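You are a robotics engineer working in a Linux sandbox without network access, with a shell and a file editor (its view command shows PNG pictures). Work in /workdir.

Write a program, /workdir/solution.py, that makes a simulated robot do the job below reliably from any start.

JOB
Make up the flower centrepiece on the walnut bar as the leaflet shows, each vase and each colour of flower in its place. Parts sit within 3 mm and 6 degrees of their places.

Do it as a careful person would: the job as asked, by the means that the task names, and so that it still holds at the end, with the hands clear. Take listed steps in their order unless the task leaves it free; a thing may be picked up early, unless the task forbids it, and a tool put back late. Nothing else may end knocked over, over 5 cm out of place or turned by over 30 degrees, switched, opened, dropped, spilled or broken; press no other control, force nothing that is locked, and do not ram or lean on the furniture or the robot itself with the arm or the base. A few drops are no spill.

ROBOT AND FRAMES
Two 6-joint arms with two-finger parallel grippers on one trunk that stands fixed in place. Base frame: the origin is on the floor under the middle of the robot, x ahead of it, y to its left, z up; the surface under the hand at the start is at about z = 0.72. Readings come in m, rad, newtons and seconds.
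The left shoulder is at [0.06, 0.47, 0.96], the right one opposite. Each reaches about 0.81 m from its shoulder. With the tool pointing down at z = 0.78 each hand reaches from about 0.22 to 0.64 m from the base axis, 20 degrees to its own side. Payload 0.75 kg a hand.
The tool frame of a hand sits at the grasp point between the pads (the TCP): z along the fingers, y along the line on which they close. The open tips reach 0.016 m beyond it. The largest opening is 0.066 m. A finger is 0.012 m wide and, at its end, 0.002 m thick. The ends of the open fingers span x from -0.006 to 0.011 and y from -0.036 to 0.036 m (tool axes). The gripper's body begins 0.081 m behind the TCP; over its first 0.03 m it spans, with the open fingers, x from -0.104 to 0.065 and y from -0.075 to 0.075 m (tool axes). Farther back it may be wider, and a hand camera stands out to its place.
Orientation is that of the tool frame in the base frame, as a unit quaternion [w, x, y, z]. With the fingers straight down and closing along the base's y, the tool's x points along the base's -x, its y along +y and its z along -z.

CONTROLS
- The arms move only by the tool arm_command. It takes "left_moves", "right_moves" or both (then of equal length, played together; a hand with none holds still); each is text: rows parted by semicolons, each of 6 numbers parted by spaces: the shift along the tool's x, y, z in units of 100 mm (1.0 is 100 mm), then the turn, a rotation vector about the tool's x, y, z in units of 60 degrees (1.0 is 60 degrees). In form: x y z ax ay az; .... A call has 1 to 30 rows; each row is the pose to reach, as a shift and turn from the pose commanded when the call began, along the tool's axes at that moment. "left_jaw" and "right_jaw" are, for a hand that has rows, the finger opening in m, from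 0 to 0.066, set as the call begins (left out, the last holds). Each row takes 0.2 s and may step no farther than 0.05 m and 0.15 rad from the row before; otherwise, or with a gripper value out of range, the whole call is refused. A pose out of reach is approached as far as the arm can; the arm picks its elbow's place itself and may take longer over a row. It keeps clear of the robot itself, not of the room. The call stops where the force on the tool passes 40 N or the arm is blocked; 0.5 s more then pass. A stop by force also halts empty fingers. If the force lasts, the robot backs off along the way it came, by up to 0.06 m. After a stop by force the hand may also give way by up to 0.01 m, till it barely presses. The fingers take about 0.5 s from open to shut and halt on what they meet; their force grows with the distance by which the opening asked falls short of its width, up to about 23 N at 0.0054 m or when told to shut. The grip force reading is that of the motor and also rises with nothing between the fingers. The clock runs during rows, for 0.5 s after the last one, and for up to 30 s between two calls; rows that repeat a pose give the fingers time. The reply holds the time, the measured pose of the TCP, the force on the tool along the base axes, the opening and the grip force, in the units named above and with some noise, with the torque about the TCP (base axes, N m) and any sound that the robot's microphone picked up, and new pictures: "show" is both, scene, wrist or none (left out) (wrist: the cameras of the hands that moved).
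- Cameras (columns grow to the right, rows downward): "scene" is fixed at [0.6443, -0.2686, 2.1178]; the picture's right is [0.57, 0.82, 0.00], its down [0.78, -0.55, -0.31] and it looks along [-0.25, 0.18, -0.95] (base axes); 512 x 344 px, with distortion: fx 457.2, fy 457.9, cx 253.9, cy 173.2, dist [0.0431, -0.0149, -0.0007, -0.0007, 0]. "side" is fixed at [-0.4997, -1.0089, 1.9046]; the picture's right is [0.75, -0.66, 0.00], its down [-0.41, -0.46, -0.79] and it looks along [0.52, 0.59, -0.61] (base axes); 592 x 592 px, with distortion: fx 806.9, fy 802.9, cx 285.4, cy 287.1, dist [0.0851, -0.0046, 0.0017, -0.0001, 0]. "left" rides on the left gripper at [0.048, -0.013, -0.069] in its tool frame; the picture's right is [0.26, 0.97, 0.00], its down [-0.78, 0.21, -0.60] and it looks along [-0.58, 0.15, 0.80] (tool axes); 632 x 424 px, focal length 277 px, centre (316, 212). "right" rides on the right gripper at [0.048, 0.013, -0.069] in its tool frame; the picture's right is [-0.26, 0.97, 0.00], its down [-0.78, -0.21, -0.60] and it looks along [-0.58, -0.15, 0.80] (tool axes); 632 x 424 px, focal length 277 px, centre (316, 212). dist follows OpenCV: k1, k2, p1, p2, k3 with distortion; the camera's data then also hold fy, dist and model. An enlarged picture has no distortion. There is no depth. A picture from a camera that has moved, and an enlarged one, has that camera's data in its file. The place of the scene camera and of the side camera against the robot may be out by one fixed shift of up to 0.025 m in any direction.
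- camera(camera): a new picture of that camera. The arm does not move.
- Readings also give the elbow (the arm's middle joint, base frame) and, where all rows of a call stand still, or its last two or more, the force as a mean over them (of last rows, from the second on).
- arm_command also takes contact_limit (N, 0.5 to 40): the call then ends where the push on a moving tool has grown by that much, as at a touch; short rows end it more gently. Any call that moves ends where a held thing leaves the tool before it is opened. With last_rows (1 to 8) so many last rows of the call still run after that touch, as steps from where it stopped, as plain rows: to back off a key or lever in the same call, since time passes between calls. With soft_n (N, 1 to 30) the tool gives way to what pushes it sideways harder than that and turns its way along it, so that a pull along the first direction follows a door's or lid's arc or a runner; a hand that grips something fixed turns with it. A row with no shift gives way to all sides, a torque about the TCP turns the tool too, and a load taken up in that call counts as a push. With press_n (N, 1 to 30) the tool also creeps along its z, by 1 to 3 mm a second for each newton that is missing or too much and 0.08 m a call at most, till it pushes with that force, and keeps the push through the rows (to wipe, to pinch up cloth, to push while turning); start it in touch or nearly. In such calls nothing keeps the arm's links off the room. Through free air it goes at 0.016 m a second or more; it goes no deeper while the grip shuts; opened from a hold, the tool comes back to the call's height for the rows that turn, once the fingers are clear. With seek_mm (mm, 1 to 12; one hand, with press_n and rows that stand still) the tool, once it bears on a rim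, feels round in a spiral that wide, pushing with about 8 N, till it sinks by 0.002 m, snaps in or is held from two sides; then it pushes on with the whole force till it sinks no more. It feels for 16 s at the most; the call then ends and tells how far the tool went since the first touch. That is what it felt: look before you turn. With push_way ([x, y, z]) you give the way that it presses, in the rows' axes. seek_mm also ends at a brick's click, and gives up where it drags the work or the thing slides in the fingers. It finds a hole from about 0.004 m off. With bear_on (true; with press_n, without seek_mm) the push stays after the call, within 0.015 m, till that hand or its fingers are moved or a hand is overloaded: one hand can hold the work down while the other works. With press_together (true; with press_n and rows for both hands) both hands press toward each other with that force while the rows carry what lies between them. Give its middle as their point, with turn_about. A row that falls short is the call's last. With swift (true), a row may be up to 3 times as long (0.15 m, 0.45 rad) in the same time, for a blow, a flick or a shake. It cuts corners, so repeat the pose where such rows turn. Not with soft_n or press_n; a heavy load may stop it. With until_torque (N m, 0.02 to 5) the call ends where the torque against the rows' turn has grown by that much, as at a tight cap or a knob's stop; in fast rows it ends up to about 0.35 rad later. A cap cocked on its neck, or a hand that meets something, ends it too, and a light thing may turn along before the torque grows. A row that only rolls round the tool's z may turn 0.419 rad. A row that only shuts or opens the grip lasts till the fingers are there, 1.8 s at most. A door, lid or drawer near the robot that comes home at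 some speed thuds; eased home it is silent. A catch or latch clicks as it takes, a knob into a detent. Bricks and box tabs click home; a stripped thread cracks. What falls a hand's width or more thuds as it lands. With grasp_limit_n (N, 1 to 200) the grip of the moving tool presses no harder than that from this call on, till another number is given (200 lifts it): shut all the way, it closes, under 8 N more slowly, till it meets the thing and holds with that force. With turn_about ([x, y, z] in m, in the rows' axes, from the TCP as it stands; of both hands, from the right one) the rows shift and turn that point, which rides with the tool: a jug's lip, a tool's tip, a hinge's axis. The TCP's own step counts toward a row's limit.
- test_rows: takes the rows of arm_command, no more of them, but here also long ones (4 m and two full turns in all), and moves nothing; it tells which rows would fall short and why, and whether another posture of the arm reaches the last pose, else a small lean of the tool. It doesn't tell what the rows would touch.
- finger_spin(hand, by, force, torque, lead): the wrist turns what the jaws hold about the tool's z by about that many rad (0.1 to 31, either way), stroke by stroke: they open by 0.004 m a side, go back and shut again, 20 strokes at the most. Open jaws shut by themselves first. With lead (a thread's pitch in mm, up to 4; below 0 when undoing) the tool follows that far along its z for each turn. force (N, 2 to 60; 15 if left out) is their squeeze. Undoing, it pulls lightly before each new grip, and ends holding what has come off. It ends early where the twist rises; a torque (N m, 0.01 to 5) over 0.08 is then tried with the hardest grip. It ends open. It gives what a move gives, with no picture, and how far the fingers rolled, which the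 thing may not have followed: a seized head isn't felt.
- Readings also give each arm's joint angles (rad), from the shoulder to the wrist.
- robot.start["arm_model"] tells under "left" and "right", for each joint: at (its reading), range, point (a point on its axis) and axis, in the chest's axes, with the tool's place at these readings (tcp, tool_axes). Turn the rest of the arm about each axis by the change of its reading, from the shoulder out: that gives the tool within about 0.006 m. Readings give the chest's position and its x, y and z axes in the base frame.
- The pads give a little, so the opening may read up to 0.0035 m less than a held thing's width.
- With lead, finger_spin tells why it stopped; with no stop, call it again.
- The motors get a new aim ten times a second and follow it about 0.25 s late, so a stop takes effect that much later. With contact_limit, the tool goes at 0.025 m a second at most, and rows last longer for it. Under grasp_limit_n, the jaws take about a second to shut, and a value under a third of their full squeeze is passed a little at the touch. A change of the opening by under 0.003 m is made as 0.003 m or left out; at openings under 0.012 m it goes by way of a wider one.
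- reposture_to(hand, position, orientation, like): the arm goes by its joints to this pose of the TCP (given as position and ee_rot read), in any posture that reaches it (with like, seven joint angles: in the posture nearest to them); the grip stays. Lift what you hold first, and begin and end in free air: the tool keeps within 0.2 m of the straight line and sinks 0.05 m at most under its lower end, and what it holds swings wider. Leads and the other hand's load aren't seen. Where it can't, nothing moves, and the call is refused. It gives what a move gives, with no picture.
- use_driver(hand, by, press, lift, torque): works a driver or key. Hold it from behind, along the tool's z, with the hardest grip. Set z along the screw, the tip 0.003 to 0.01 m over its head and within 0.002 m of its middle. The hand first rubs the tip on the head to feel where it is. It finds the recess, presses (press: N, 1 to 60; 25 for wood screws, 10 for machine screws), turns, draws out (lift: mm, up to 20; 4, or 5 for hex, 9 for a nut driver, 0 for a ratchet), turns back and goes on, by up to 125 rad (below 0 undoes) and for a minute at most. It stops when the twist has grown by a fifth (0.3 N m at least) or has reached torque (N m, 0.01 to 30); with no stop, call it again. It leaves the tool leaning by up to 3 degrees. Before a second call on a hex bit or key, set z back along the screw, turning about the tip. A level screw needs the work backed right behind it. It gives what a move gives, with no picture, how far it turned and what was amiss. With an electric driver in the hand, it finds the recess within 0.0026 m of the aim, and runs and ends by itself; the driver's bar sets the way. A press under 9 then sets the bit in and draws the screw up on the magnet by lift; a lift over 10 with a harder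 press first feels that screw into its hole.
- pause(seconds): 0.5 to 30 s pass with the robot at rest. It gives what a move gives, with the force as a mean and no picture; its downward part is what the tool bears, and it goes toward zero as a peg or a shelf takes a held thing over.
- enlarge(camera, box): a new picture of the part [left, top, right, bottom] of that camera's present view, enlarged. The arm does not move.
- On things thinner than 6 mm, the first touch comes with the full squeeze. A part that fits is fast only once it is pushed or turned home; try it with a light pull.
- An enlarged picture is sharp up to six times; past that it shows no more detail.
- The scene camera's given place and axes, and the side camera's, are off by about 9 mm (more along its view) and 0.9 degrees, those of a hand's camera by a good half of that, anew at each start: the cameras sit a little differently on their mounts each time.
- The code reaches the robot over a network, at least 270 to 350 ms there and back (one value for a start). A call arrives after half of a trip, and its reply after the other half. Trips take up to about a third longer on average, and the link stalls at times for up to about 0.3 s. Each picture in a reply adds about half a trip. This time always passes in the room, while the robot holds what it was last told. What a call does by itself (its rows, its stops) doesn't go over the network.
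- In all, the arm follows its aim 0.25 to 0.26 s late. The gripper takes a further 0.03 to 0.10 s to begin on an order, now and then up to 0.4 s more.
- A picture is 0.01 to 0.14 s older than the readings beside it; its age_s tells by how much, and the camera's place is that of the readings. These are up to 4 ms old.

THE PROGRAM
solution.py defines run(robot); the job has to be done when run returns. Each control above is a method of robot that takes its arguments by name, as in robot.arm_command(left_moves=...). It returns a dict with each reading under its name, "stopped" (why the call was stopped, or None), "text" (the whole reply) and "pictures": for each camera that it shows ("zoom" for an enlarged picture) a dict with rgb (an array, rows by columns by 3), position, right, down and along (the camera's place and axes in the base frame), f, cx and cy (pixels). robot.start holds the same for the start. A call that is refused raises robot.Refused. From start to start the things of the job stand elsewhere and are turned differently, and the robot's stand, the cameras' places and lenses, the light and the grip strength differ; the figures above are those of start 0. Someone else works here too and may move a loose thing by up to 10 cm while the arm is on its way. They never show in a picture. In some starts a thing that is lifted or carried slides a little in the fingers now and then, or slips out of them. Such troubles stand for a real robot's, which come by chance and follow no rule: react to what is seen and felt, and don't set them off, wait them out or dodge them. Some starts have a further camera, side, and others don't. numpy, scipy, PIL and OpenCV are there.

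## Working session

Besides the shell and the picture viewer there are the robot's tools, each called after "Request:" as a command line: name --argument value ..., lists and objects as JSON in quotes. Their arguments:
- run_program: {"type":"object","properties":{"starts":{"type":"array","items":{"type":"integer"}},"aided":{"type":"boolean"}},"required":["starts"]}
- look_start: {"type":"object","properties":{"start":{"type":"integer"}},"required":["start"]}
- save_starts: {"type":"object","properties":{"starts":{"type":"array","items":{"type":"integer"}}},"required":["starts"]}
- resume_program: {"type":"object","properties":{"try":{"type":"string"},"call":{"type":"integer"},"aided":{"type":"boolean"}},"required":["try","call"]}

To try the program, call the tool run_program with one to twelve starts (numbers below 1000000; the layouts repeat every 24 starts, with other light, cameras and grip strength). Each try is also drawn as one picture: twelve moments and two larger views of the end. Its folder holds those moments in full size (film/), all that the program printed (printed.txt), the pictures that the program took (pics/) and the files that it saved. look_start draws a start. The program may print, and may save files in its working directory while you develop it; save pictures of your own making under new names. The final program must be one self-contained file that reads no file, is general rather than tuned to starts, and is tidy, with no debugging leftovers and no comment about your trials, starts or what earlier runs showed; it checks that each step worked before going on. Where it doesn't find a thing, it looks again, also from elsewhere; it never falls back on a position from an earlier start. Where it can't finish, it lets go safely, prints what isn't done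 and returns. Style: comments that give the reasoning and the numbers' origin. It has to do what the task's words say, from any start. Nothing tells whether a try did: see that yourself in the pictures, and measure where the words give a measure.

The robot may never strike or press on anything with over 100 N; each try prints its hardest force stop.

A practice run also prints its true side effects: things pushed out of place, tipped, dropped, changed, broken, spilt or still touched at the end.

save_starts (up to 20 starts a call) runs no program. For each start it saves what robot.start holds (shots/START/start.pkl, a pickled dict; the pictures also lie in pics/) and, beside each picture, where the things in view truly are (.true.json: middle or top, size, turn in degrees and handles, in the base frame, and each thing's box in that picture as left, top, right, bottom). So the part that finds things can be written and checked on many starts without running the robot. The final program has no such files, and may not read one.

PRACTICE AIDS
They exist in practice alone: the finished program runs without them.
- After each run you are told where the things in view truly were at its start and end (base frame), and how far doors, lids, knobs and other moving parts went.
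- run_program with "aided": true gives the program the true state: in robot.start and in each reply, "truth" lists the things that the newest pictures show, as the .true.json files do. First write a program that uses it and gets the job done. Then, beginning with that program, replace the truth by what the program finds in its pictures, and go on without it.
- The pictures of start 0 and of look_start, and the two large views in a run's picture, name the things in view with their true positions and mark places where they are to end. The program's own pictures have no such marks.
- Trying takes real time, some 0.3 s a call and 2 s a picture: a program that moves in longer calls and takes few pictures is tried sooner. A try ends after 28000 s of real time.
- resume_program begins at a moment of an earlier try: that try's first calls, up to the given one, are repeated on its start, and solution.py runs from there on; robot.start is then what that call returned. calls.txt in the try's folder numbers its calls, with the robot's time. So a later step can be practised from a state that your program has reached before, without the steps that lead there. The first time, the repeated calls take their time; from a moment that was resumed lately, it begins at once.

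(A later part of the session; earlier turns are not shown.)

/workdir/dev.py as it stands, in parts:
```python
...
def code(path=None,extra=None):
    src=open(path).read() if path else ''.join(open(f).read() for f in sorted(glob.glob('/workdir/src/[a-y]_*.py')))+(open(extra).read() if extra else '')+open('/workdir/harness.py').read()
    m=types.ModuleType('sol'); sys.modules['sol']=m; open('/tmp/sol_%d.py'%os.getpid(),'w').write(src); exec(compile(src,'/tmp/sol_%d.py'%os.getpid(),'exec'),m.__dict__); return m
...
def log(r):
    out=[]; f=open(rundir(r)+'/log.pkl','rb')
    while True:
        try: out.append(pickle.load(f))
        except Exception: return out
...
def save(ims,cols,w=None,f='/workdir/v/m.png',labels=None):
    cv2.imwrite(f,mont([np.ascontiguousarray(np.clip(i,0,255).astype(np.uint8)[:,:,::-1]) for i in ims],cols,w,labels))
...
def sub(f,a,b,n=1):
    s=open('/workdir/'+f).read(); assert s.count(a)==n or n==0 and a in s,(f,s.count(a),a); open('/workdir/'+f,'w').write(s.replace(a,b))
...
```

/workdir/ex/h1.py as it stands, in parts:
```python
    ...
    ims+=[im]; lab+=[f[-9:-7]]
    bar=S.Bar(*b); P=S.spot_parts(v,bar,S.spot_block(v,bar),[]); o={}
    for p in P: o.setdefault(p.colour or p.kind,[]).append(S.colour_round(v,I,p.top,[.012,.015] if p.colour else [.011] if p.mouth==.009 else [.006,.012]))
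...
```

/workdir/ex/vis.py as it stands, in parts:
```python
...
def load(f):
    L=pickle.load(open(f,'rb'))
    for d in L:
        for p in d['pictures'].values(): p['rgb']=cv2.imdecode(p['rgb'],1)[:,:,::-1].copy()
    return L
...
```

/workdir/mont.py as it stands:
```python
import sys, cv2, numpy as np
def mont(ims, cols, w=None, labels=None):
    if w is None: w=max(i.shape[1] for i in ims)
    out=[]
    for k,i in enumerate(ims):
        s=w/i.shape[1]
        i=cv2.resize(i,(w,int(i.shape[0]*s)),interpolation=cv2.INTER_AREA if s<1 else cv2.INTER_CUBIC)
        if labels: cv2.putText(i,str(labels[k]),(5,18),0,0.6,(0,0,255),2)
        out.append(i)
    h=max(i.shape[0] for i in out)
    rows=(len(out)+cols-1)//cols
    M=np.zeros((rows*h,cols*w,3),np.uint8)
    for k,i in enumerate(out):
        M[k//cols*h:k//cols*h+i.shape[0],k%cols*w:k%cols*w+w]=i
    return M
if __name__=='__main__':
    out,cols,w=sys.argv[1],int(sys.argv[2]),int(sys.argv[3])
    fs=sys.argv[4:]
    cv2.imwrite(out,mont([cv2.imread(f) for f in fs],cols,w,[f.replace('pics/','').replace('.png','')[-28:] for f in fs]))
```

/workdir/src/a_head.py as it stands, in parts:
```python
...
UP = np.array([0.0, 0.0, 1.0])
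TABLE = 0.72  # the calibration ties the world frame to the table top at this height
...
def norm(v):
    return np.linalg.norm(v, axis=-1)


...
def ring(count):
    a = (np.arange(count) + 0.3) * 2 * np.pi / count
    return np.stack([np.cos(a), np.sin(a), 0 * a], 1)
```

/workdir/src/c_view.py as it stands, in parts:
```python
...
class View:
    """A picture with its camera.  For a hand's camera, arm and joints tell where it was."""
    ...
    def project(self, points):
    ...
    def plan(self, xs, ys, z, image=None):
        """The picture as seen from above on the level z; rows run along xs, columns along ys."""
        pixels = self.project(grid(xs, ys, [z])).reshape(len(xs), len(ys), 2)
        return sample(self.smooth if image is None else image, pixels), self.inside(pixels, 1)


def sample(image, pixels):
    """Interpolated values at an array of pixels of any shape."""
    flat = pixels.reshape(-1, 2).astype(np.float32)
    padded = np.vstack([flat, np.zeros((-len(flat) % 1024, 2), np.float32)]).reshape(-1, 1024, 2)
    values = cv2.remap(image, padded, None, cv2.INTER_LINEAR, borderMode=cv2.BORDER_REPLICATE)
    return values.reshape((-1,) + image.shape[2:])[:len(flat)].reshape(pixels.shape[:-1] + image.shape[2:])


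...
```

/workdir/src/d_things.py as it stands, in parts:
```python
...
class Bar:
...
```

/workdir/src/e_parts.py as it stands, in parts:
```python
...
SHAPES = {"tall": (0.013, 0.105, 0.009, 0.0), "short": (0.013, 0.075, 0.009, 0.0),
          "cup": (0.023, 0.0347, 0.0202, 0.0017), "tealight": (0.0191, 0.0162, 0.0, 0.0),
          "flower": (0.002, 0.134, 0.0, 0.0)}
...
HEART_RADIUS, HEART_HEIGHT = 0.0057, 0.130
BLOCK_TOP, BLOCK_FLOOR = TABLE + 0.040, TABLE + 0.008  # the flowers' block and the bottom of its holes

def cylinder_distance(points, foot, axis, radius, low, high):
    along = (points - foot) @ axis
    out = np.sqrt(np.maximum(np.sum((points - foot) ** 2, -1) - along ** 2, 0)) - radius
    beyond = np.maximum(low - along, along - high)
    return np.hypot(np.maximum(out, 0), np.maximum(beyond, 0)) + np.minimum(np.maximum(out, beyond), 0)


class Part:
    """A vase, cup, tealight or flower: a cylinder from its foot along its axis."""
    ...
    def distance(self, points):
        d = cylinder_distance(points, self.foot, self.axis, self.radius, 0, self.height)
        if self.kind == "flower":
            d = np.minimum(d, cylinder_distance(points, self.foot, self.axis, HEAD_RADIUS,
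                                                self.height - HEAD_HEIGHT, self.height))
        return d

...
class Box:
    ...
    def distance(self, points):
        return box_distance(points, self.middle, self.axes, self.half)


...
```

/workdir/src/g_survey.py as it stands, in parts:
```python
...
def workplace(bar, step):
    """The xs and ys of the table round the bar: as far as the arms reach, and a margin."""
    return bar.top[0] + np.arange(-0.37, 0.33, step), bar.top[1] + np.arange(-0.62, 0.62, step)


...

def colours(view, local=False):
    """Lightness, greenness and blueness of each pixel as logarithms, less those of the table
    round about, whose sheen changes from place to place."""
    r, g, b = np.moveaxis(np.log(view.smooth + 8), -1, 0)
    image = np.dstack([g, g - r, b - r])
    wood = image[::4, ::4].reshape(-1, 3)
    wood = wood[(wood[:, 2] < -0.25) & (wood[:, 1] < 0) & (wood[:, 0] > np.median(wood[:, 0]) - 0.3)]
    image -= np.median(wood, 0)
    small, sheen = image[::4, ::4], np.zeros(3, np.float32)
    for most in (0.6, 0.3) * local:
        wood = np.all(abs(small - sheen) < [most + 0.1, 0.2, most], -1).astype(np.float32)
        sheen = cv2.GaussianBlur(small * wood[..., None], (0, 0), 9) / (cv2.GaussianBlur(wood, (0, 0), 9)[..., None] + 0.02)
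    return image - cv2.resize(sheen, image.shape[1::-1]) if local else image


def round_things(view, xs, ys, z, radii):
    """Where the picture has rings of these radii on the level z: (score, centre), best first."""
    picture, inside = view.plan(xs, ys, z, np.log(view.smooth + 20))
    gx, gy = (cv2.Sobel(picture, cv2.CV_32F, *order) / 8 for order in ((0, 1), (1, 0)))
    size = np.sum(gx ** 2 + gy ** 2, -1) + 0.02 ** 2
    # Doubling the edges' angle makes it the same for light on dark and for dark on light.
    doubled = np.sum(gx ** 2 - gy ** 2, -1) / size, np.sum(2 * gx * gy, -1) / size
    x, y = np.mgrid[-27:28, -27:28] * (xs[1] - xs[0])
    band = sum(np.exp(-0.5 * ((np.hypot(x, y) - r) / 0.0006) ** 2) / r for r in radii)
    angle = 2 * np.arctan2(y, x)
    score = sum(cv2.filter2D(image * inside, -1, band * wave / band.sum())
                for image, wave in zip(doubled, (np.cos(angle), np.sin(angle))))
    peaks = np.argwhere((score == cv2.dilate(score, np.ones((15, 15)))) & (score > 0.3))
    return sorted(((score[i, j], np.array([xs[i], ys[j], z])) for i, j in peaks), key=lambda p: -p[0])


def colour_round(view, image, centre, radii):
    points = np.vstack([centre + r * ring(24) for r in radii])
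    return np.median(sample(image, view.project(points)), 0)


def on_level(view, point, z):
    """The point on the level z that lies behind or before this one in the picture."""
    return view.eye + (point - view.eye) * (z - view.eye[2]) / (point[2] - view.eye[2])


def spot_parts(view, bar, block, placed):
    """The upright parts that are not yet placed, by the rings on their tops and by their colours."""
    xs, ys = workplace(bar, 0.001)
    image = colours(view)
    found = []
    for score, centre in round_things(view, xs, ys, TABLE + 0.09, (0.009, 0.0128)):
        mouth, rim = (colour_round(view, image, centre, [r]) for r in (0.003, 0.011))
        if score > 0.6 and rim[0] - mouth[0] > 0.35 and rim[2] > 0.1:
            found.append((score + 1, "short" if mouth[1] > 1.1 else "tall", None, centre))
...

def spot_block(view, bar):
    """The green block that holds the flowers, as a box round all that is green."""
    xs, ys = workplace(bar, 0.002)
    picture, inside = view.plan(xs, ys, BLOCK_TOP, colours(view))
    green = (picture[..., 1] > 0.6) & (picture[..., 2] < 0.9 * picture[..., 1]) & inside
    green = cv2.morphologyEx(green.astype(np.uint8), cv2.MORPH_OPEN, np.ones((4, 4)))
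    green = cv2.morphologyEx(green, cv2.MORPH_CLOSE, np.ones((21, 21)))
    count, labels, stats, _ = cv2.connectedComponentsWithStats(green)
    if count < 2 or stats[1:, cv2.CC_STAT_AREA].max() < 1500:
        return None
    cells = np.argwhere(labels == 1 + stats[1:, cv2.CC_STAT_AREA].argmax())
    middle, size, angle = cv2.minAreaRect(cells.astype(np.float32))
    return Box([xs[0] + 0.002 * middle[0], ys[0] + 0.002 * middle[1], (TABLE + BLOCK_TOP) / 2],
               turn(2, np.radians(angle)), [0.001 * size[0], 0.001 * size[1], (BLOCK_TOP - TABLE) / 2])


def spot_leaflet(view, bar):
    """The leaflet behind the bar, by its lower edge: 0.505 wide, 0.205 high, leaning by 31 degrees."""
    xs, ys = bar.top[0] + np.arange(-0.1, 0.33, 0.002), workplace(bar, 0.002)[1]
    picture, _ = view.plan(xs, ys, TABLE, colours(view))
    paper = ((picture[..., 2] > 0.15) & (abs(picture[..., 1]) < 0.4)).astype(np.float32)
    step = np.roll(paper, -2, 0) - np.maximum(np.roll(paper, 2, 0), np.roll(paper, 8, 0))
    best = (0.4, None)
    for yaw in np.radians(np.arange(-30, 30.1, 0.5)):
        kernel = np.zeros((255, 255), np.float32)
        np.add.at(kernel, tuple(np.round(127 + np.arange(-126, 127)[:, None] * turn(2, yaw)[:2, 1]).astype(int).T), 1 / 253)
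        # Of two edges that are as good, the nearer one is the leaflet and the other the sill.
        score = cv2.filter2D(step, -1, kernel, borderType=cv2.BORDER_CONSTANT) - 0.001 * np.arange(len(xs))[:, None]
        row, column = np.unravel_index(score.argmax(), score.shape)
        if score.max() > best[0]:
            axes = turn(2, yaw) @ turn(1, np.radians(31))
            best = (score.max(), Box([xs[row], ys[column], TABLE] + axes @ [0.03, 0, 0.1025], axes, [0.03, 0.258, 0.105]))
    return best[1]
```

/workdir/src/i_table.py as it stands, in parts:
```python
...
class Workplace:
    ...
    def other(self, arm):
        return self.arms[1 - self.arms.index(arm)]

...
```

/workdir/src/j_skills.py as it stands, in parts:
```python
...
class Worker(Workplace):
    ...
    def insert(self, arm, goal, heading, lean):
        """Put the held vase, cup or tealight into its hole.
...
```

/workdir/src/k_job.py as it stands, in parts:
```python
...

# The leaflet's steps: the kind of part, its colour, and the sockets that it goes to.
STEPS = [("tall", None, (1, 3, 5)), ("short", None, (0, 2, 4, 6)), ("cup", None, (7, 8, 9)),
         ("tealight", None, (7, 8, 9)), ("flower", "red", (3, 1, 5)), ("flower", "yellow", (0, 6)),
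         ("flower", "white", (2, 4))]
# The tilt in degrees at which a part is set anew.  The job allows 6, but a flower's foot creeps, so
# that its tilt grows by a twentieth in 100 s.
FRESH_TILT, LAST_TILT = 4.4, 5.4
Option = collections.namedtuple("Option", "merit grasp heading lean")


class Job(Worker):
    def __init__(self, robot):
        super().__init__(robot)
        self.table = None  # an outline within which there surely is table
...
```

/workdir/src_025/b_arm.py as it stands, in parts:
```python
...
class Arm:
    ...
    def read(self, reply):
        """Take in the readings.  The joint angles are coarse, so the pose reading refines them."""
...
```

```bash
cd /workdir; ls /tmp/h2.pkl && python3 - <<'E'
import pickle,numpy as np,collections
rows=pickle.load(open('/tmp/h2.pkl','rb'))
np.set_printoptions(precision=2,suppress=True,linewidth=200)
for kind in ('flower','cup','tealight'):
    print(kind)
    G=collections.defaultdict(list)
    for n,k,s,t,c,rings,pc,bd in rows:
        if k==kind: G[t].append(np.r_[s,np.ravel(rings)])
    for t,v in G.items():
        v=np.array(v); print(' ',t,len(v)); print('    lo',np.percentile(v,1,0)); print('    hi',np.percentile(v,99,0))
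E
```

```text
/tmp/h2.pkl
flower
  short bud 145
    lo [ 0.46 -1.16  0.12 -0.2  -0.63  0.08 -0.09 -0.4   0.04 -0.   -0.32  0.01 -0.04]
    hi [ 0.99 -0.    2.38  2.74  0.12  1.92  2.34  0.43  0.98  1.33  0.07  0.28  0.45]
  chrysanth 299
    lo [ 0.45 -2.22 -2.01 -1.73 -1.81 -1.53 -2.05 -2.21 -2.02 -1.98 -2.16 -1.98 -1.82]
    hi [0.98 0.58 0.3  0.79 0.44 0.25 0.77 0.54 0.31 0.87 0.51 0.65 0.87]
  tall bud  106
    lo [ 0.48 -0.97 -0.   -0.11 -0.26  0.02  0.06 -0.09  0.   -0.02 -0.09  0.    0.01]
    hi [0.97 0.38 0.19 0.5  0.33 0.21 0.55 0.58 0.24 0.62 0.3  0.11 0.38]
  - 2362
    lo [ 0.45 -1.86 -0.72 -1.34 -1.61 -0.37 -1.11 -1.44 -0.34 -0.97 -1.32 -0.15 -0.64]
    hi [0.75 0.25 1.22 0.83 0.25 1.02 0.74 0.28 0.86 0.67 0.3  0.84 0.67]
  walnut ba 4
    lo [ 0.59 -0.63 -0.03 -0.12 -0.69 -0.06 -0.2  -0.6  -0.06 -0.14 -0.21 -0.04 -0.07]
    hi [ 0.65 -0.53  0.    0.02 -0.57 -0.03 -0.09 -0.47 -0.04 -0.07 -0.08 -0.04 -0.05]
  candle cu 1
    lo [ 0.46  0.57  0.05 -0.19  0.52  0.04 -0.23  0.44  0.04 -0.29  0.33  0.04 -0.36]
    hi [ 0.46  0.57  0.05 -0.19  0.52  0.04 -0.23  0.44  0.04 -0.29  0.33  0.04 -0.36]
cup
  - 490
    lo [ 0.45 -1.44 -0.21 -0.7  -1.25 -0.14 -0.67 -1.24 -0.11 -0.68 -1.24 -0.11 -0.7 ]
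    hi [0.98 0.7  1.34 0.84 0.69 1.31 0.81 0.69 1.27 0.85 0.68 1.19 0.82]
  candle cu 35
    lo [ 0.77  0.18  0.   -0.61  0.17  0.   -0.61  0.12 -0.   -0.68  0.06 -0.01 -0.69]
    hi [0.98 0.72 0.27 0.61 0.72 0.27 0.61 0.71 0.27 0.61 0.69 0.26 0.6 ]
  chrysanth 176
    lo [ 0.46 -0.44 -0.13 -1.94 -1.83 -1.46 -2.04 -2.27 -2.05 -2.09 -2.2  -1.98 -1.88]
    hi [ 0.76  0.28  0.29 -0.14  0.34  0.24  0.71  0.46  0.22  0.85  0.49  0.22  0.86]
  short bud 24
    lo [ 0.45 -0.56  0.29  0.66 -0.49  0.29  0.52 -0.4   0.18  0.15 -0.41  0.03 -0.09]
    hi [ 0.58  0.39  1.17  1.53  0.03  1.03  1.36 -0.07  0.82  1.11 -0.07  0.62  0.91]
  walnut ba 3
    lo [ 0.87 -0.38  0.03  0.13 -0.39  0.03  0.12 -0.42  0.02  0.1  -0.45  0.02  0.09]
    hi [ 0.97 -0.2   0.05  0.18 -0.2   0.05  0.18 -0.22  0.04  0.18 -0.26  0.03  0.17]
  tall bud  5
    lo [ 0.46  0.26  0.16  0.48 -0.06  0.13  0.35 -0.12  0.07  0.24 -0.19  0.   -0.05]
    hi [ 0.58  0.45  0.25  0.61  0.07  0.15  0.49 -0.04  0.12  0.38 -0.09  0.03  0.11]
tealight
  - 617
    lo [ 0.45 -1.18 -0.17 -0.84 -1.31 -0.18 -0.94 -1.29 -0.17 -0.96 -1.2  -0.17 -0.88]
    hi [0.99 0.69 1.52 1.04 0.69 1.43 1.04 0.68 1.35 1.06 0.67 1.28 1.08]
  candle cu 34
    lo [ 0.78  0.2  -0.   -0.61  0.17 -0.   -0.64  0.13 -0.   -0.68  0.1  -0.01 -0.75]
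    hi [0.9  0.72 0.27 0.61 0.72 0.27 0.62 0.72 0.27 0.61 0.7  0.27 0.6 ]
  walnut ba 5
    lo [ 0.72 -0.39  0.02  0.08 -0.39  0.03  0.09 -0.42  0.02  0.07 -0.45  0.01  0.05]
    hi [ 0.81 -0.21  0.07  0.2  -0.21  0.06  0.19 -0.2   0.05  0.18 -0.22  0.04  0.17]
  tall bud  26
    lo [ 0.45 -0.76  0.08  0.07 -0.23  0.1   0.27 -0.38  0.08  0.2  -0.34  0.03  0.11]
    hi [0.64 0.45 0.2  0.59 0.39 0.22 0.61 0.46 0.19 0.49 0.42 0.15 0.44]
  chrysanth 84
    lo [ 0.45 -2.15 -1.92 -2.1  -2.08 -1.92 -1.98 -2.23 -2.03 -1.88 -2.18 -2.01 -1.76]
    hi [0.64 0.42 0.27 0.81 0.38 0.22 0.84 0.36 0.23 0.86 0.35 0.24 0.87]
  short bud 30
    lo [ 0.45 -1.01  0.29  0.3  -0.54  0.23  0.18 -0.51  0.15  0.01 -0.4   0.04 -0.02]
    hi [0.7  0.42 1.87 2.23 0.37 1.25 1.63 0.08 1.08 1.43 0.02 0.91 1.21]
```

```bash
cd /workdir; python3 - <<'E'
import dev
s=open('src/g_survey.py').read()
a=s.index('def colours(view'); b=s.index('def round_things')
s=s[:a]+'''def colours(view, local=True):
    """Lightness, greenness and blueness of each pixel as logarithms, less those of the table: of
    all of it, or of that round about, as its sheen changes from place to place."""
    r, g, b = np.moveaxis(np.log(view.smooth + 8), -1, 0)
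    image = np.dstack([g, g - r, b - r])
    wood = image[::4, ::4].reshape(-1, 3)
    wood = wood[(wood[:, 2] < -0.25) & (wood[:, 1] < 0) & (wood[:, 0] > np.median(wood[:, 0]) - 0.3)]
    image -= np.median(wood, 0)
    small, sheen = image[::4, ::4], np.zeros(3, np.float32)
    for most in (0.6, 0.3) * local:
        wood = np.all(abs(small - sheen) < [most + 0.1, 0.2, most], -1).astype(np.float32)
        weight = cv2.GaussianBlur(wood, (0, 0), 9)[..., None] + 0.02
        sheen = cv2.GaussianBlur(small * wood[..., None], (0, 0), 9) / weight
    return image - cv2.resize(sheen, image.shape[1::-1]) if local else image


'''+s[b:]
a=s.index('def colour_round'); b=s.index('def on_level')
s=s[:a]+'''def colour_round(view, image, centre, radii, percentile=50):
    points = np.vstack([centre + r * ring(24) for r in radii])
    return np.percentile(sample(image, view.project(points)), percentile, 0)


'''+s[b:]
a=s.index('def spot_parts'); b=s.index('def spot_block')
s=s[:a]+'''def spot_parts(view, bar, block, leaflet, known):
    """The upright parts besides the known ones, by the rings on their tops and by their colours.

    The limits lie midway between what the parts and what all else show in such pictures.
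    """
    xs, ys = workplace(bar, 0.001)
    image = colours(view)
    found = []
    for score, centre in round_things(view, xs, ys, TABLE + 0.09, (0.009, 0.0128)):
        low, high = colour_round(view, image, centre, np.arange(0.002, 0.013, 0.002), [10, 90])
        if score > 0.7 and high[0] - low[0] > 0.5 and high[0] > -0.25 and high[2] > 0.25:
            found.append((score + 1, "short" if high[1] > 0.5 else "tall", None, centre))
    for score, centre in round_things(view, xs, ys, BLOCK_FLOOR + 0.132, (HEART_RADIUS + 0.0005,)):
        heart, petals = (colour_round(view, image, centre, r) for r in ([0.003], [0.011, 0.014]))
        colour = "red" if petals[1] < -0.9 else "white" if petals[2] > 0.2 else "yellow" if petals[2] < -0.95 else None
        in_block = block and block.distance(centre - 0.11 * UP) < 0.005
        if score > 0.48 and heart[2] < -0.4 and -0.3 < heart[1] < 0.7 and heart[0] > -0.8 and in_block and colour:
            found.append((score + 1, "flower", colour, centre))
    # A cup's inner ring passes for a tealight and the other way round, but with a lower score.
    for kind in ("cup", "tealight"):
        radius, height = SHAPES[kind][:2]
        for score, centre in round_things(view, xs, ys, TABLE + height, (radius - 0.0002,)):
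            light, green, _ = colour_round(view, image, centre, [0.006, 0.012])
            if score > 0.7 and abs(green) < 0.5 and (light > 0 or kind == "cup"):
                found.append((score, kind, None, centre))
    parts = list(known)
    for score, kind, colour, centre in sorted(found, key=lambda f: -f[0]):
        floor = BLOCK_FLOOR if kind == "flower" else TABLE
        height = SHAPES[kind][1]
        part = Part(kind, on_level(view, centre, floor + height) - height * UP, colour=colour)
        part.sunk = BLOCK_TOP - BLOCK_FLOOR if kind == "flower" else 0.0
        apart = all(norm(on_level(view, other.top, centre[2]) - centre) > 0.018 for other in parts)
        if apart and (kind, colour) in missing(parts) and on_open_table(part.foot, bar, leaflet, part.radius - 0.005):
            parts.append(part)
    return parts[len(known):]


def on_open_table(points, bar, leaflet, margin):
    """Whether points lie beside the bar, and before the leaflet, whose drawings show parts too."""
    beside = bar.distance(points * [1, 1, 0] + (TABLE + 0.015) * UP) > margin
    return beside & ((points - leaflet.middle) @ (leaflet.axes[:, 0] * [1, 1, 0]) < -0.07 if leaflet else True)


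'''+s[b:]
s=s.replace('picture, inside = view.plan(xs, ys, BLOCK_TOP, colours(view))','picture, inside = view.plan(xs, ys, BLOCK_TOP, colours(view, local=False))')
s=s.replace('picture, _ = view.plan(xs, ys, TABLE, colours(view))','picture, _ = view.plan(xs, ys, TABLE, colours(view, local=False))')
open('src/g_survey.py','w').write(s)
dev.sub('src/k_job.py','''# The leaflet's steps: the kind of part, its colour, and the sockets that it goes to.
STEPS = [("tall", None, (1, 3, 5)), ("short", None, (0, 2, 4, 6)), ("cup", None, (7, 8, 9)),
         ("tealight", None, (7, 8, 9)), ("flower", "red", (3, 1, 5)), ("flower", "yellow", (0, 6)),
         ("flower", "white", (2, 4))]
''','')
dev.sub('src/e_parts.py','''

def cylinder_distance(''','''# The leaflet's steps: the kind of part, its colour, and the sockets that it goes to.
STEPS = [("tall", None, (1, 3, 5)), ("short", None, (0, 2, 4, 6)), ("cup", None, (7, 8, 9)),
         ("tealight", None, (7, 8, 9)), ("flower", "red", (3, 1, 5)), ("flower", "yellow", (0, 6)),
         ("flower", "white", (2, 4))]


def missing(parts):
    """The kinds and colours of which the leaflet needs more than these parts."""
    have = collections.Counter((part.kind, part.colour) for part in parts)
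    return [(kind, colour) for kind, colour, places in STEPS if have[kind, colour] < len(places)]


def cylinder_distance(''')
dev.sub('ex/h3.py','S.spot_parts(v,bar,S.spot_block(v,bar),[])','S.spot_parts(v,bar,S.spot_block(v,bar),S.spot_leaflet(v,bar),[])')
E
cat > ex/h3.py <<'E'
import sys; sys.path.insert(0,'/workdir')
import dev,numpy as np,cv2,pickle,glob,collections,json
S=dev.code(); F={}; ims=[]; lab=[]
for f in sorted(glob.glob('/workdir/runs/*/ov.pkl')): F[f.split('start')[1].split('/')[0]]=f
S.missing0=S.missing
for n,f in F.items():
    d,b,cal,_=pickle.load(open(f,'rb')); v=S.View.__new__(S.View); v.__dict__=d; v.smooth=cv2.GaussianBlur(v.rgb.astype(np.float32),(0,0),.7)
    bar=S.Bar(*b); bl,lf=S.spot_block(v,bar),S.spot_leaflet(v,bar)
    S.missing=lambda p:S.missing0([])
    P=S.spot_parts(v,bar,bl,lf,[]); c=collections.Counter(p.colour or p.kind for p in P)
    if dict(c)!={'tall':3,'short':4,'cup':3,'tealight':3,'red':3,'yellow':2,'white':2} or not lf:
        print(n,dict(c),lf and lf.middle); im=v.rgb.copy()
        for p in P: cv2.putText(im,(p.colour or p.kind)[:2],tuple((v.project(p.top)+[12,-12]).astype(int)),0,.8,(255,0,255),2)
        ims.append(im); lab.append(n)
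if ims: dev.save(ims,2,800,labels=lab)
print(len(F))
E
time python3 ex/h3.py
```

```text
1 {'white': 2, 'tall': 2, 'short': 3, 'red': 3, 'yellow': 2, 'tealight': 3, 'cup': 3} [ 0.802  -0.1665  0.7924]
21 {'tall': 2, 'red': 3, 'short': 4, 'white': 2, 'yellow': 2, 'tealight': 3, 'cup': 3} [ 0.6916 -0.0512  0.7924]
7 {'white': 2, 'short': 4, 'tall': 2, 'red': 3, 'yellow': 2, 'tealight': 3, 'cup': 3} [0.8057 0.0038 0.7924]
9 {'tall': 3, 'white': 1, 'short': 4, 'red': 3, 'yellow': 2, 'tealight': 3, 'cup': 3} [0.7536 0.1414 0.7924]
31 {'tall': 2, 'red': 3, 'white': 2, 'short': 4, 'yellow': 2, 'tealight': 3, 'cup': 3} [0.8032 0.0062 0.7924]
33
real	1m4.650s
user	1m19.375s
sys	0m2.517s
```

View /workdir/v/m.png

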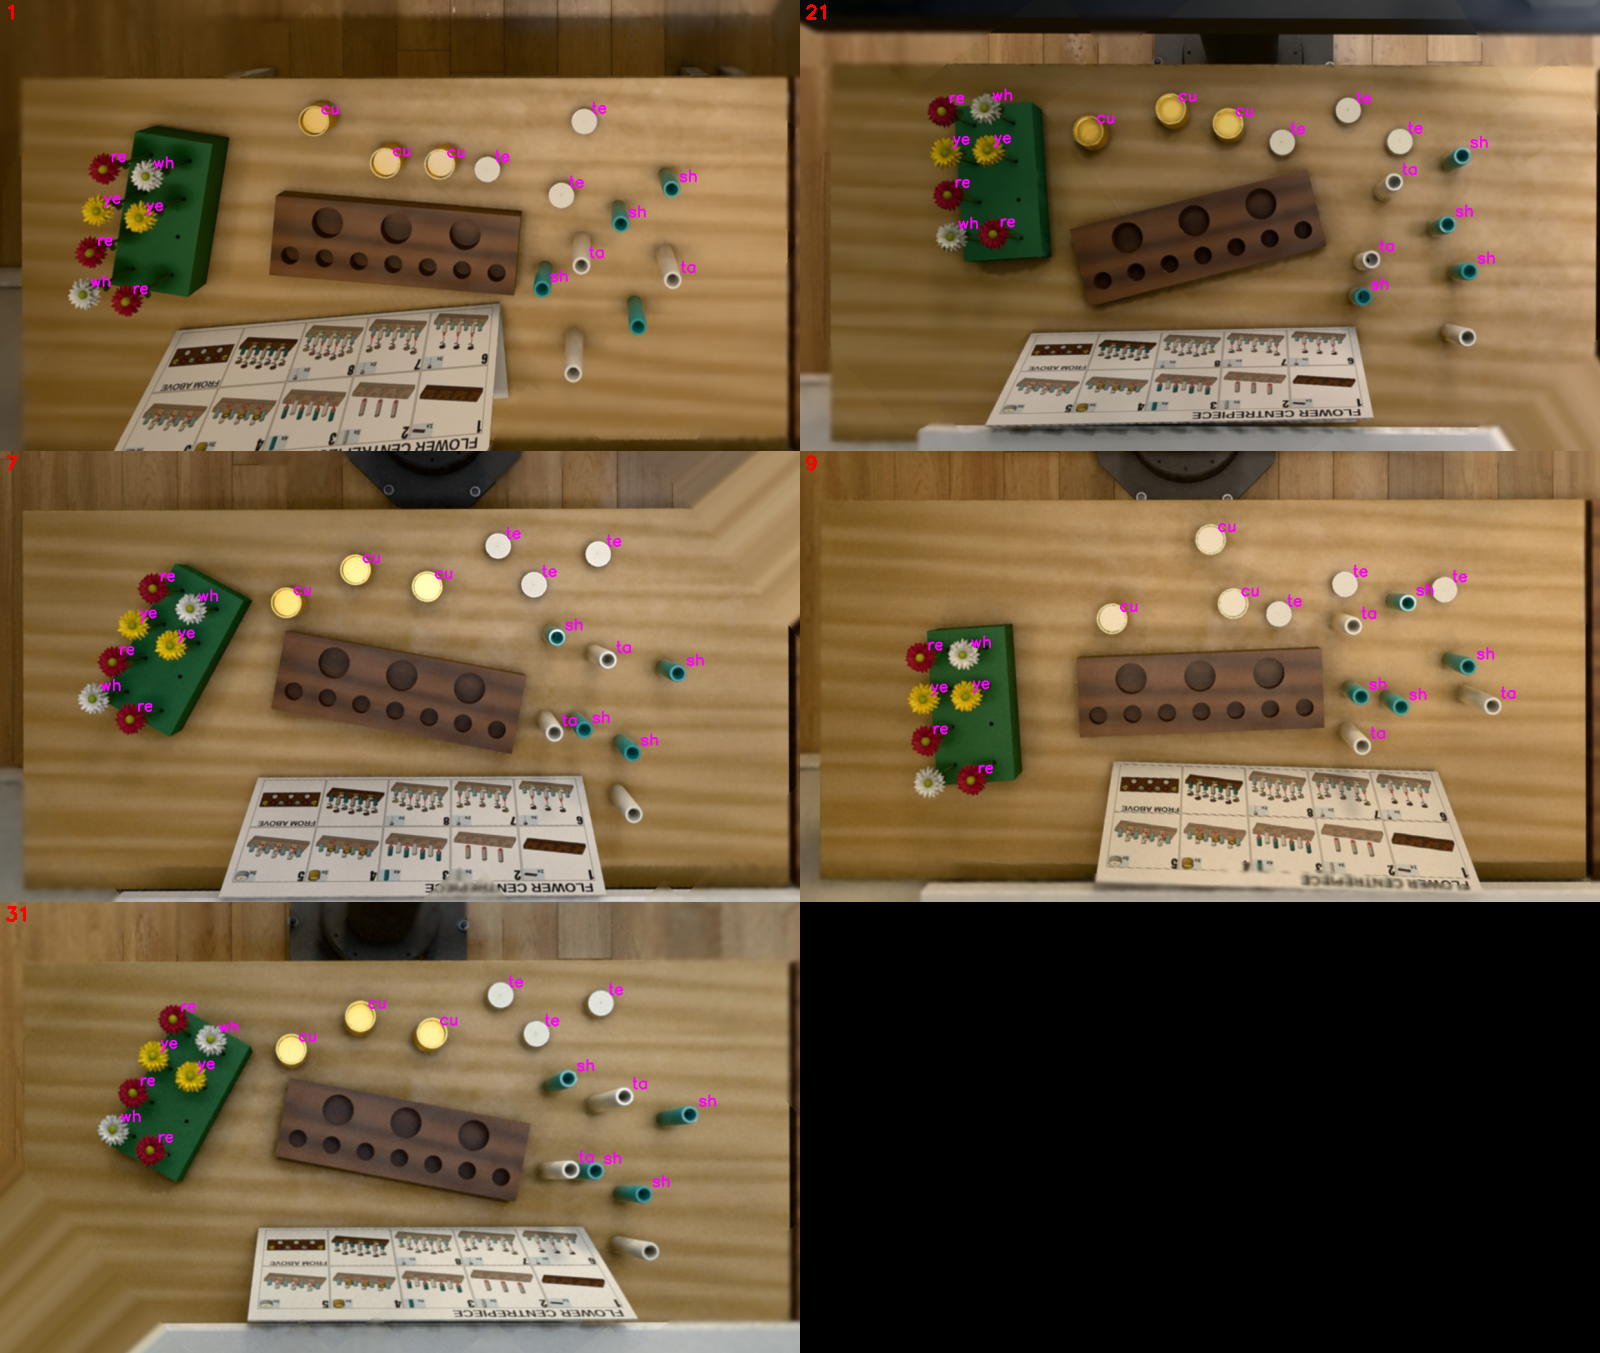

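```bash
cd /workdir; python3 - <<'E'
import dev
dev.sub('src/g_survey.py','''    """Whether points lie beside the bar, and before the leaflet, whose drawings show parts too."""
    beside = bar.distance(points * [1, 1, 0] + (TABLE + 0.015) * UP) > margin
    return beside & ((points - leaflet.middle) @ (leaflet.axes[:, 0] * [1, 1, 0]) < -0.07 if leaflet else True)
''','''    """Whether points lie clear of the bar and of the leaflet, whose drawings show parts too."""
    clear = bar.distance(points * [1, 1, 0] + (TABLE + 0.015) * UP) > margin
    if leaflet:  # its lower edge is 0.078 before the middle of its box
        along = (points - leaflet.middle) @ leaflet.axes[:, 1]
        behind = (points - leaflet.middle) @ np.cross(leaflet.axes[:, 1], UP) + 0.078
        clear &= (abs(along) > leaflet.half[1]) | (behind < -margin)
    return clear
''')
E
python3 - <<'E'
import sys; sys.path.insert(0,'/workdir')
import dev,numpy as np,cv2,pickle,glob
S=dev.code(); f=sorted(glob.glob('/workdir/runs/*start9/ov.pkl'))[-1]
d,b,cal,_=pickle.load(open(f,'rb')); v=S.View.__new__(S.View); v.__dict__=d; v.smooth=cv2.GaussianBlur(v.rgb.astype(np.float32),(0,0),.7)
bar=S.Bar(*b); I=S.colours(v); xs,ys=S.workplace(bar,.001); bl=S.spot_block(v,bar)
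for s,c in S.round_things(v,xs,ys,S.BLOCK_FLOOR+.132,(.0062,))[:40]:
    if bl.distance(c-.11*S.UP)<.02: print(round(s,2),c,[S.colour_round(v,I,c,r) for r in ([.003],[.011,.014])],bl.distance(c-.11*S.UP))
E
```

```text
0.97 [ 0.6571 -0.3439  0.86  ] [array([ 0.1236,  0.2752, -0.762 ], dtype=float32), array([0.4414, 0.2089, 0.705 ], dtype=float32)] -0.010000000000000009
0.97 [ 0.4841 -0.2969  0.86  ] [array([ 0.1091,  0.2185, -0.9282], dtype=float32), array([0.4453, 0.1583, 0.5043], dtype=float32)] -0.010000000000000009
0.97 [ 0.6011 -0.3479  0.86  ] [array([ 0.1274,  0.2217, -1.0594], dtype=float32), array([-2.016 , -1.8535, -0.5765], dtype=float32)] -0.010000000000000009
0.96 [ 0.4881 -0.3549  0.86  ] [array([ 0.222 ,  0.1786, -1.194 ], dtype=float32), array([-1.9922, -1.8211, -0.6438], dtype=float32)] -0.010000000000000009
0.95 [ 0.6541 -0.2869  0.86  ] [array([ 0.1639,  0.1939, -1.0377], dtype=float32), array([-1.9671, -1.8451, -0.6171], dtype=float32)] -0.010000000000000009
0.78 [ 0.5441 -0.3509  0.86  ] [array([ 0.1766,  0.2228, -1.3445], dtype=float32), array([ 0.3948,  0.0503, -1.5588], dtype=float32)] -0.010000000000000009
0.72 [ 0.5401 -0.2939  0.86  ] [array([ 0.1545,  0.1704, -1.4934], dtype=float32), array([ 0.3458,  0.0138, -1.6491], dtype=float32)] -0.010000000000000009
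0.54 [ 0.5181 -0.3479  0.86  ] [array([-0.2851, -0.0314, -0.2845], dtype=float32), array([-0.1365,  0.0713, -0.1941], dtype=float32)] -0.010000000000000009
```

```bash
cd /workdir; python3 ex/h3.py; python3 ex/sum.py 025 | cut -c1-900
```

```text
33
start24 ta1 R@119 ta3 > ta5 sh0 R@297 sh2 (-2.1 0.6 -0.2 -0.1 -0.7 0.8@320) > R@373 sh4 (1.6 0.3 -0.6 0.3 0.2 0.8@393) > sh6 {the cup is not where it was@471} cu7 cu8 cu9 te7 te8 > te9 fl3 1.5d (0.3 2.8 0.1 0.7 1.3 0.9@790) {the flower does not sit right@790} fl3 8.0d (4 -4.3 1.2 0.2 8 0.8@843) {the flower does not sit right@843} fl3 3.5d H fl1 3.8d fl5 2.7d H fl0 4.0d fl6 3.9d fl2 4.0d fl4 5.2d {the flower does not sit right@1270} fl4 8.5d (0.8 0.6 1.6 -6.5 -5.5 0.8@1314) {the flower does not sit right@1314} fl4 3.8d <inspect@1386> (-3 -2 0.2 0.2 2.1 0.8@1398) 6.9d (-5.3 1.3 -0.2 6.4 -2.5 0.9@1398) 5.3d 4.6d 3.4d (0.8 -2.4 1.5 0.2 0.1 0.7@1414) 4.0d 6.7d (6.9 6.1 -0.5 -6.6 -1.3 0.8@1418) (0.3 -2.5 0.4 -0.7 1.2 0.9@1422) 5.5d (0 -2.1 0.8 1.2 5.4 0.8@1422) R@1462 sh0 R@1514 R@1520 fl5 4.1d {the flower is not where it was@1575} {the flower is not where it was@1586} {the flower is not where
   TRUTH 16 ch1:6/8 ch2:6/8 ch3:5/6 ch4:6/8 ch5:5/8 ch6:6/9 ch7:146/81 | 4051s sim, 3456 real
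start26 ta1 R@132 ta3 > ta5 sh0 sh2 R@341 > R@379 sh4 > sh6 cu7 cu8 cu9 R@621 te7 R@668 te8 > te9 (-1.1 0.3 6.4 -1.5 -10.3 0.5@767) (-0.7 0.5 5.8 11.1 -6.1 0.2@775) {the bar is not where it was@783} {the tealight is not where it was@790} {the tealight is not where it was@796} {the tealight is not where it was@802} {the tealight is not where it was@808} {the tealight is not where it was@814} {the tealight is not where it was@820} {the tealight is not where it was@826} 
   TRUTH 16 ch6:156/3 ch6:158/3 ch6:207/3 ch6:214/3 ch6:214/3 ch6:227/3 ch6:254/3 | 1961s sim, 1631 real
start27 ta1 ta3 > ta5 sh0 R@255 > sh2 > R@388 > R@427 sh4 > sh6 cu7 cu8 cu9 te7 te8 > te9 fl3 1.8d (0.1 2.5 0 -0.3 1.8 0.9@863) fl1 2.9d fl5 8.6d (4.6 -0.2 -0 -8.4 2 0.9@948) {the flower does not sit right@948} fl5 2.5d H fl0 3.1d fl6 9.9d (2.3 8.9 0.3 2.5 -9.6 0.8@1100) {the flower does not sit right@1100} R@1124 fl6 7.2d (-2.9 -0.3 -0.1 7.2 -0.2 0.9@1145) {the flower does not sit right@1145} fl6 3.1d fl2 4.1d fl4 3.5d <inspect@1274> 8.2d (4 9.1 1.3 -1.7 -8 0.9@1286) (-0.8 -1.9 -0 0.3 1 0.8@1290) 2.5d 4.3d 1.6d (-0.3 2.6 0.1 -0.1 1.6 0.9@1298) 3.8d 2.4d (1.5 2.3 0 -1.2 2.1 0.9@1306) (0.2 -2.2 0.6 -0.2 0.7 0.9@1310) 3.0d fl5 3.9d fl0 2.9d (0 -2.1 -0.1 -2.4 -1.7 0.9@1428) <inspect@1428> 6.6d (1.2 4.8 0.4 -3.2 -5.8 0.9@1438) 2.6d 4.4d 1.7d (-0.4 2.5 0 -0.1 1.7 0.9@1450) 3.8d 3.9d (0.8 -2.1 0.6 -0.2 1 0.9@1462) 2.7d fl0 3.4d <inspect@1518> 8.0d (3.1 9.4 0.6 -0.2 -8 0.9@1528) 2.7d 4.4d 1.6d 
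   TRUTH 16 ch0:4/2 ch1:5/3 ch2:6/5 ch3:4/2 ch4:6/4 ch5:4/4 ch6:6/3 | 3678s sim, 2853 real
start28 ta1 R@139 ta3x2@177 > ta5 sh0 sh2 {no short is to be seen@359} {no short is to be seen@367} {no short is to be seen@375} {no short is to be seen@383} {no short is to be seen@391} {no short is to be seen@399} {no short is to be seen@407} {no short is to be seen@415} {no short is to be seen@423} 
   TRUTH 16 ca7:183/0 ch6:206/3 ch6:210/3 ch6:258/3 ch6:263/3 ch6:266/3 ch9:222/3 ch9:279/3 sh0:128/91 sh0:179/0 | 773s sim, 842 real
start29 ta1 R@138 ta3 > ta5 sh0 R@280 sh2 R@326 > sh4 > sh6 {the cup is not where it was@457} R@478 cu7 cu8 cu9 te7 te8 > te9 fl3 7.7d (3 -2.7 0 -3.5 6.9 0.9@841) {the flower does not sit right@841} fl3 2.7d H fl1 4.3d fl5 8.5d (-3.6 -1.1 0.2 7.6 3.8 0.9@1004) {the flower does not sit right@1004} R@1027 fl5 8.3d (-1.5 5.2 1.9 -6 -5.7 0.5@1049) 10.0d (0 6.9 1.7 6.5 -7.6 0.4@1057) 8.7d (-6.6 4.8 1.6 8.6 1 0.4@1065) <gone flower 5@1065> {the flower does not sit right@1065} {no flower is to be seen@1076} {no flower is to be seen@1085} {no flower is to be seen@1094} {no flower is to be seen@1103} {no flower is to be seen@1112} {no flower is to be seen@1121} 
   TRUTH 16 ch1:5/4 ch3:4/3 ch6:146/4 ch6:149/81 ch6:183/4 ch6:184/4 ch6:198/4 | 2339s sim, 2076 real
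start30 ta1 ta3 > ta5 sh0 R@252 sh2 {the left arm stopped: stopped in row 5 (left hand): the held t@289} <lost short [0.459 0.249 0.8  ] 0.0000@289> > R@340 R@370 sh4 > sh6 cu7 cu8 cu9 te7 te8 > te9x2@780 (-0.1 0.3 7.6 7.1 -1.8 0.4@785) (-0.1 1.6 3.5 0.7 -7.5 0.3@793) {the bar is not where it was@801} {the tealight is not where it was@808} {the tealight is not where it was@814} {the tealight is not where it was@820} {the tealight is not where it was@826} {the tealight is not where it was@832} {the tealight is not where it was@840} {the tealight is not where it was@846} 
   TRUTH 16 ca9:5/34 ch6:156/3 ch6:197/3 ch6:213/3 ch6:223/3 ch6:245/3 ch9:224/3 ch9:275/3 | 1993s sim, 1654 real
start31 ta1 ta3x2@162 > ta5 R@275 sh0 sh2 > R@414 sh4 > sh6 cu7 cu8 cu9 te7 {the tealight would not go in@738} R@753 te8 > te9 fl3 2.6d H fl1 3.7d fl5 2.5d H fl0 4.1d fl6 8.3d (-7 -3.1 -1.2 7.6 -3.4 0.9@1101) {the flower does not sit right@1101} fl6 7.5d (-4.2 -0.1 -0.1 6.8 -3.2 0.9@1142) {the flower does not sit right@1142} fl6 2.9d H R@1231 fl2 2.7d (0.4 -2.1 0.5 -0.6 -2.6 0.9@1257) fl4 4.0d <inspect@1297> 4.1d 4.3d (1.5 3.6 -0.9 0.8 4.2 0.9@1313) 2.6d 2.6d 4.0d 2.7d 3.0d (-0.4 0.6 1.1 0.8 0.8 0.5@1337) (-2.4 -0.9 2.2 -0.6 0.1 0.9@1341) {the cup would not go in@1428} R@1459 cu8 R@1511 fl1 5.0d {the flower does not sit right@1538} {no room for the fingers at the flower@1550} {the stem missed the vase@1587} R@1604 fl1 3.8d <inspect@1643> 4.5d 3.7d 2.8d 2.8d 4.7d 4.0d 3.3d (-0.2 0 1.7 -1.1 -1.4 0.8@1682) 
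   TRUTH 16 ch0:5/5 ch1:5/4 ch2:5/3 ch3:5/3 ch4:5/5 ch5:5/3 ch6:5/3 | 3495s sim, 2771 real
start32 ta1 ta3 > ta5 sh0 sh2 sh4 > sh6 cu7 cu8 cu9 te7 te8 > te9 fl3 8.5d (4.5 -1.5 0.1 -7.1 4.7 0.9@781) {the flower does not sit right@781} fl3 3.1d H fl1 4.2d fl5 6.9d (-2.5 -2.8 -0.1 1.2 6.8 1@952) {the flower does not sit right@952} fl5 8.8d (3.9 -2.8 0.2 -5.7 6.7 0.9@1062) {the flower does not sit right@1062} fl5 3.1d H fl0 2.3d (-0.1 -2.5 0.3 1.7 -1.5 0.8@1206) fl6 4.9d {the flower does not sit right@1256} R@1277 fl6 5.1d (0.9 3.5 0.5 0.2 -5.1 0.9@1301) {the flower does not sit right@1301} fl6 3.9d H fl2 4.0d fl4 2.3d <inspect@1450> (0.8 -1.8 0.6 -0.5 0.5 0.8@1461) 8.3d (-1.9 -3.6 2.2 5.3 6.4 0.9@1461) 6.4d (3 -0.4 0.5 -4 5 0.8@1465) 4.0d 3.5d 2.4d 3.2d 3.9d (-1.6 0.4 -0.5 0.9 0.1 0.9@1493) fl1 3.4d fl0 3.7d <inspect@1586> 3.6d 1.9d (2.8 6.9 -1.5 0.3 -1.9 0.7@1601) 4.0d 3.5d 2.6d 3.5d 4.0d (1.8 0.1 5.6 -9.3 -2.9 0.5@1629) fl1 3.8d <inspect@1692> 3.6d 1.7d (3.5 4.3 -0 -1.6 0.7 0.9
   TRUTH 16 ch0:5/4 ch1:5/4 ch2:5/5 ch3:4/4 ch4:6/3 ch5:3/3 ch6:7/5 | 4225s sim, 3348 real
start34 ta1 ta3x2@134 {the left arm stopped: stopped in row 5 (left hand): the held t@157} <lost tall [0.588 0.365 0.819] 0.0000@157> > ta5 sh0 R@311 sh2 R@357 sh4 > sh6 cu7 cu8 {the fingers did not close on the cup@565} cu9 te7 te8 (-1.2 0.2 8.5 9.6 -4.4 0.4@699) (0.6 0 5 6.8 -5.6 0.3@707) {the bar is not where it was@715} {the tealight is not where it was@723} {the tealight is not where it was@730} {the tealight is not where it was@737} {the tealight is not where it was@744} {the tealight is not where it was@751} {the tealight is not where it was@758} {the tealight is not where it was@765} 
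   TRUTH 16 ch6:160/3 ch6:172/3 ch6:194/3 ch6:218/3 ch6:225/3 ch6:226/3 ch6:245/3 | 1706s sim, 1432 real
start35 ta1 ta3x2@161 > ta5 sh0 R@307 {the bar is not where it was@317} {the bar is not where it was@333} > R@378 sh2 (-0.3 1.2 0.6 0.5 -3 0.7@400) {the short would not go in@482} sh4 > sh6 cu7 (0.1 1.9 2.9 -0.5 0.5 0.7@630) {the cup does not sit right@630} cu7 cu8 {the fingers did not close on the cup@722} cu9 te7 te8x2@840 {the tealight would not go in@921} {the tealight would not go in@1003} {the tealight would not go in@1064} {the tealight would not go in@1124} {the tealight would not go in@1191} R@1204 {the tealight would not go in@1257} > {the tealight would not go in@1363} {the tealight would not go in@1433} {the tealight would not go in@1502} 
   TRUTH 16 ch6:116/3 ch6:152/3 ch6:174/3 ch6:178/3 ch6:193/3 ch6:199/3 ch6:232/3 | 3207s sim, 3017 real
start36 ta1 ta3 > ta5 sh0 R@314 R@334 sh2x2@364 > R@436 > R@481 sh4 > sh6 R@612 cu7 cu8 cu9 te7 te8 > {the bar is not where it was@880} {the bar is not where it was@898} {the bar is not where it was@916} te9 {the bar is not where it was@977} R@995 {the bar is not where it was@1001} {the bar is not where it was@1018} {the bar is not where it was@1035} fl3 1.9d (0.7 2.3 0.2 0.8 1.7 1@1074) <bar moved 69 136 [-0.4 -0.5  4.6]@1079> {the bar is not to be seen@1079} <bar moved 69 136 [-0.4 -0.5  7.6]@1082> {the bar is not to be seen@1082} <bar moved 78 136 [ 0.  -0.6  2.3]@1085> {the bar is not to be seen@1085} <bar moved 74 136 [-0.3 -0.6  5.1]@1088> {the bar is not to be seen@1088} <bar moved 72 136 [-0.1 -0.6  4.1]@1091> {the bar is not to be seen@1091} <bar moved 70 136 [-0.4 -0.5  3.8]@1094> {the bar is not to be seen@1094} <bar moved 71 136 [-0.4 -0.5  5.5]@1097> {the bar is not to be se
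   TRUTH 16 ch3:4/2 ch6:173/4 ch6:208/4 ch6:223/4 ch6:252/4 ch6:299/4 ch9:272/4 | 2324s sim, 2100 real
start37 ta1 ta3 > ta5 sh0 R@319 sh2 > R@404 sh4 > sh6 cu7 cu8 cu9 {the bar is not where it was@650} {the bar is not where it was@662} {the bar is not where it was@674} {the bar is not where it was@686} {the bar is not where it was@698} {the bar is not where it was@717} {the bar is not where it was@729} {the bar is not where it was@743} {the bar is not where it was@756} 
   TRUTH 16 ch6:103/3 ch6:156/3 ch6:161/3 ch6:172/3 ch6:199/3 ch6:203/3 ch6:238/3 | 1745s sim, 1532 real
```

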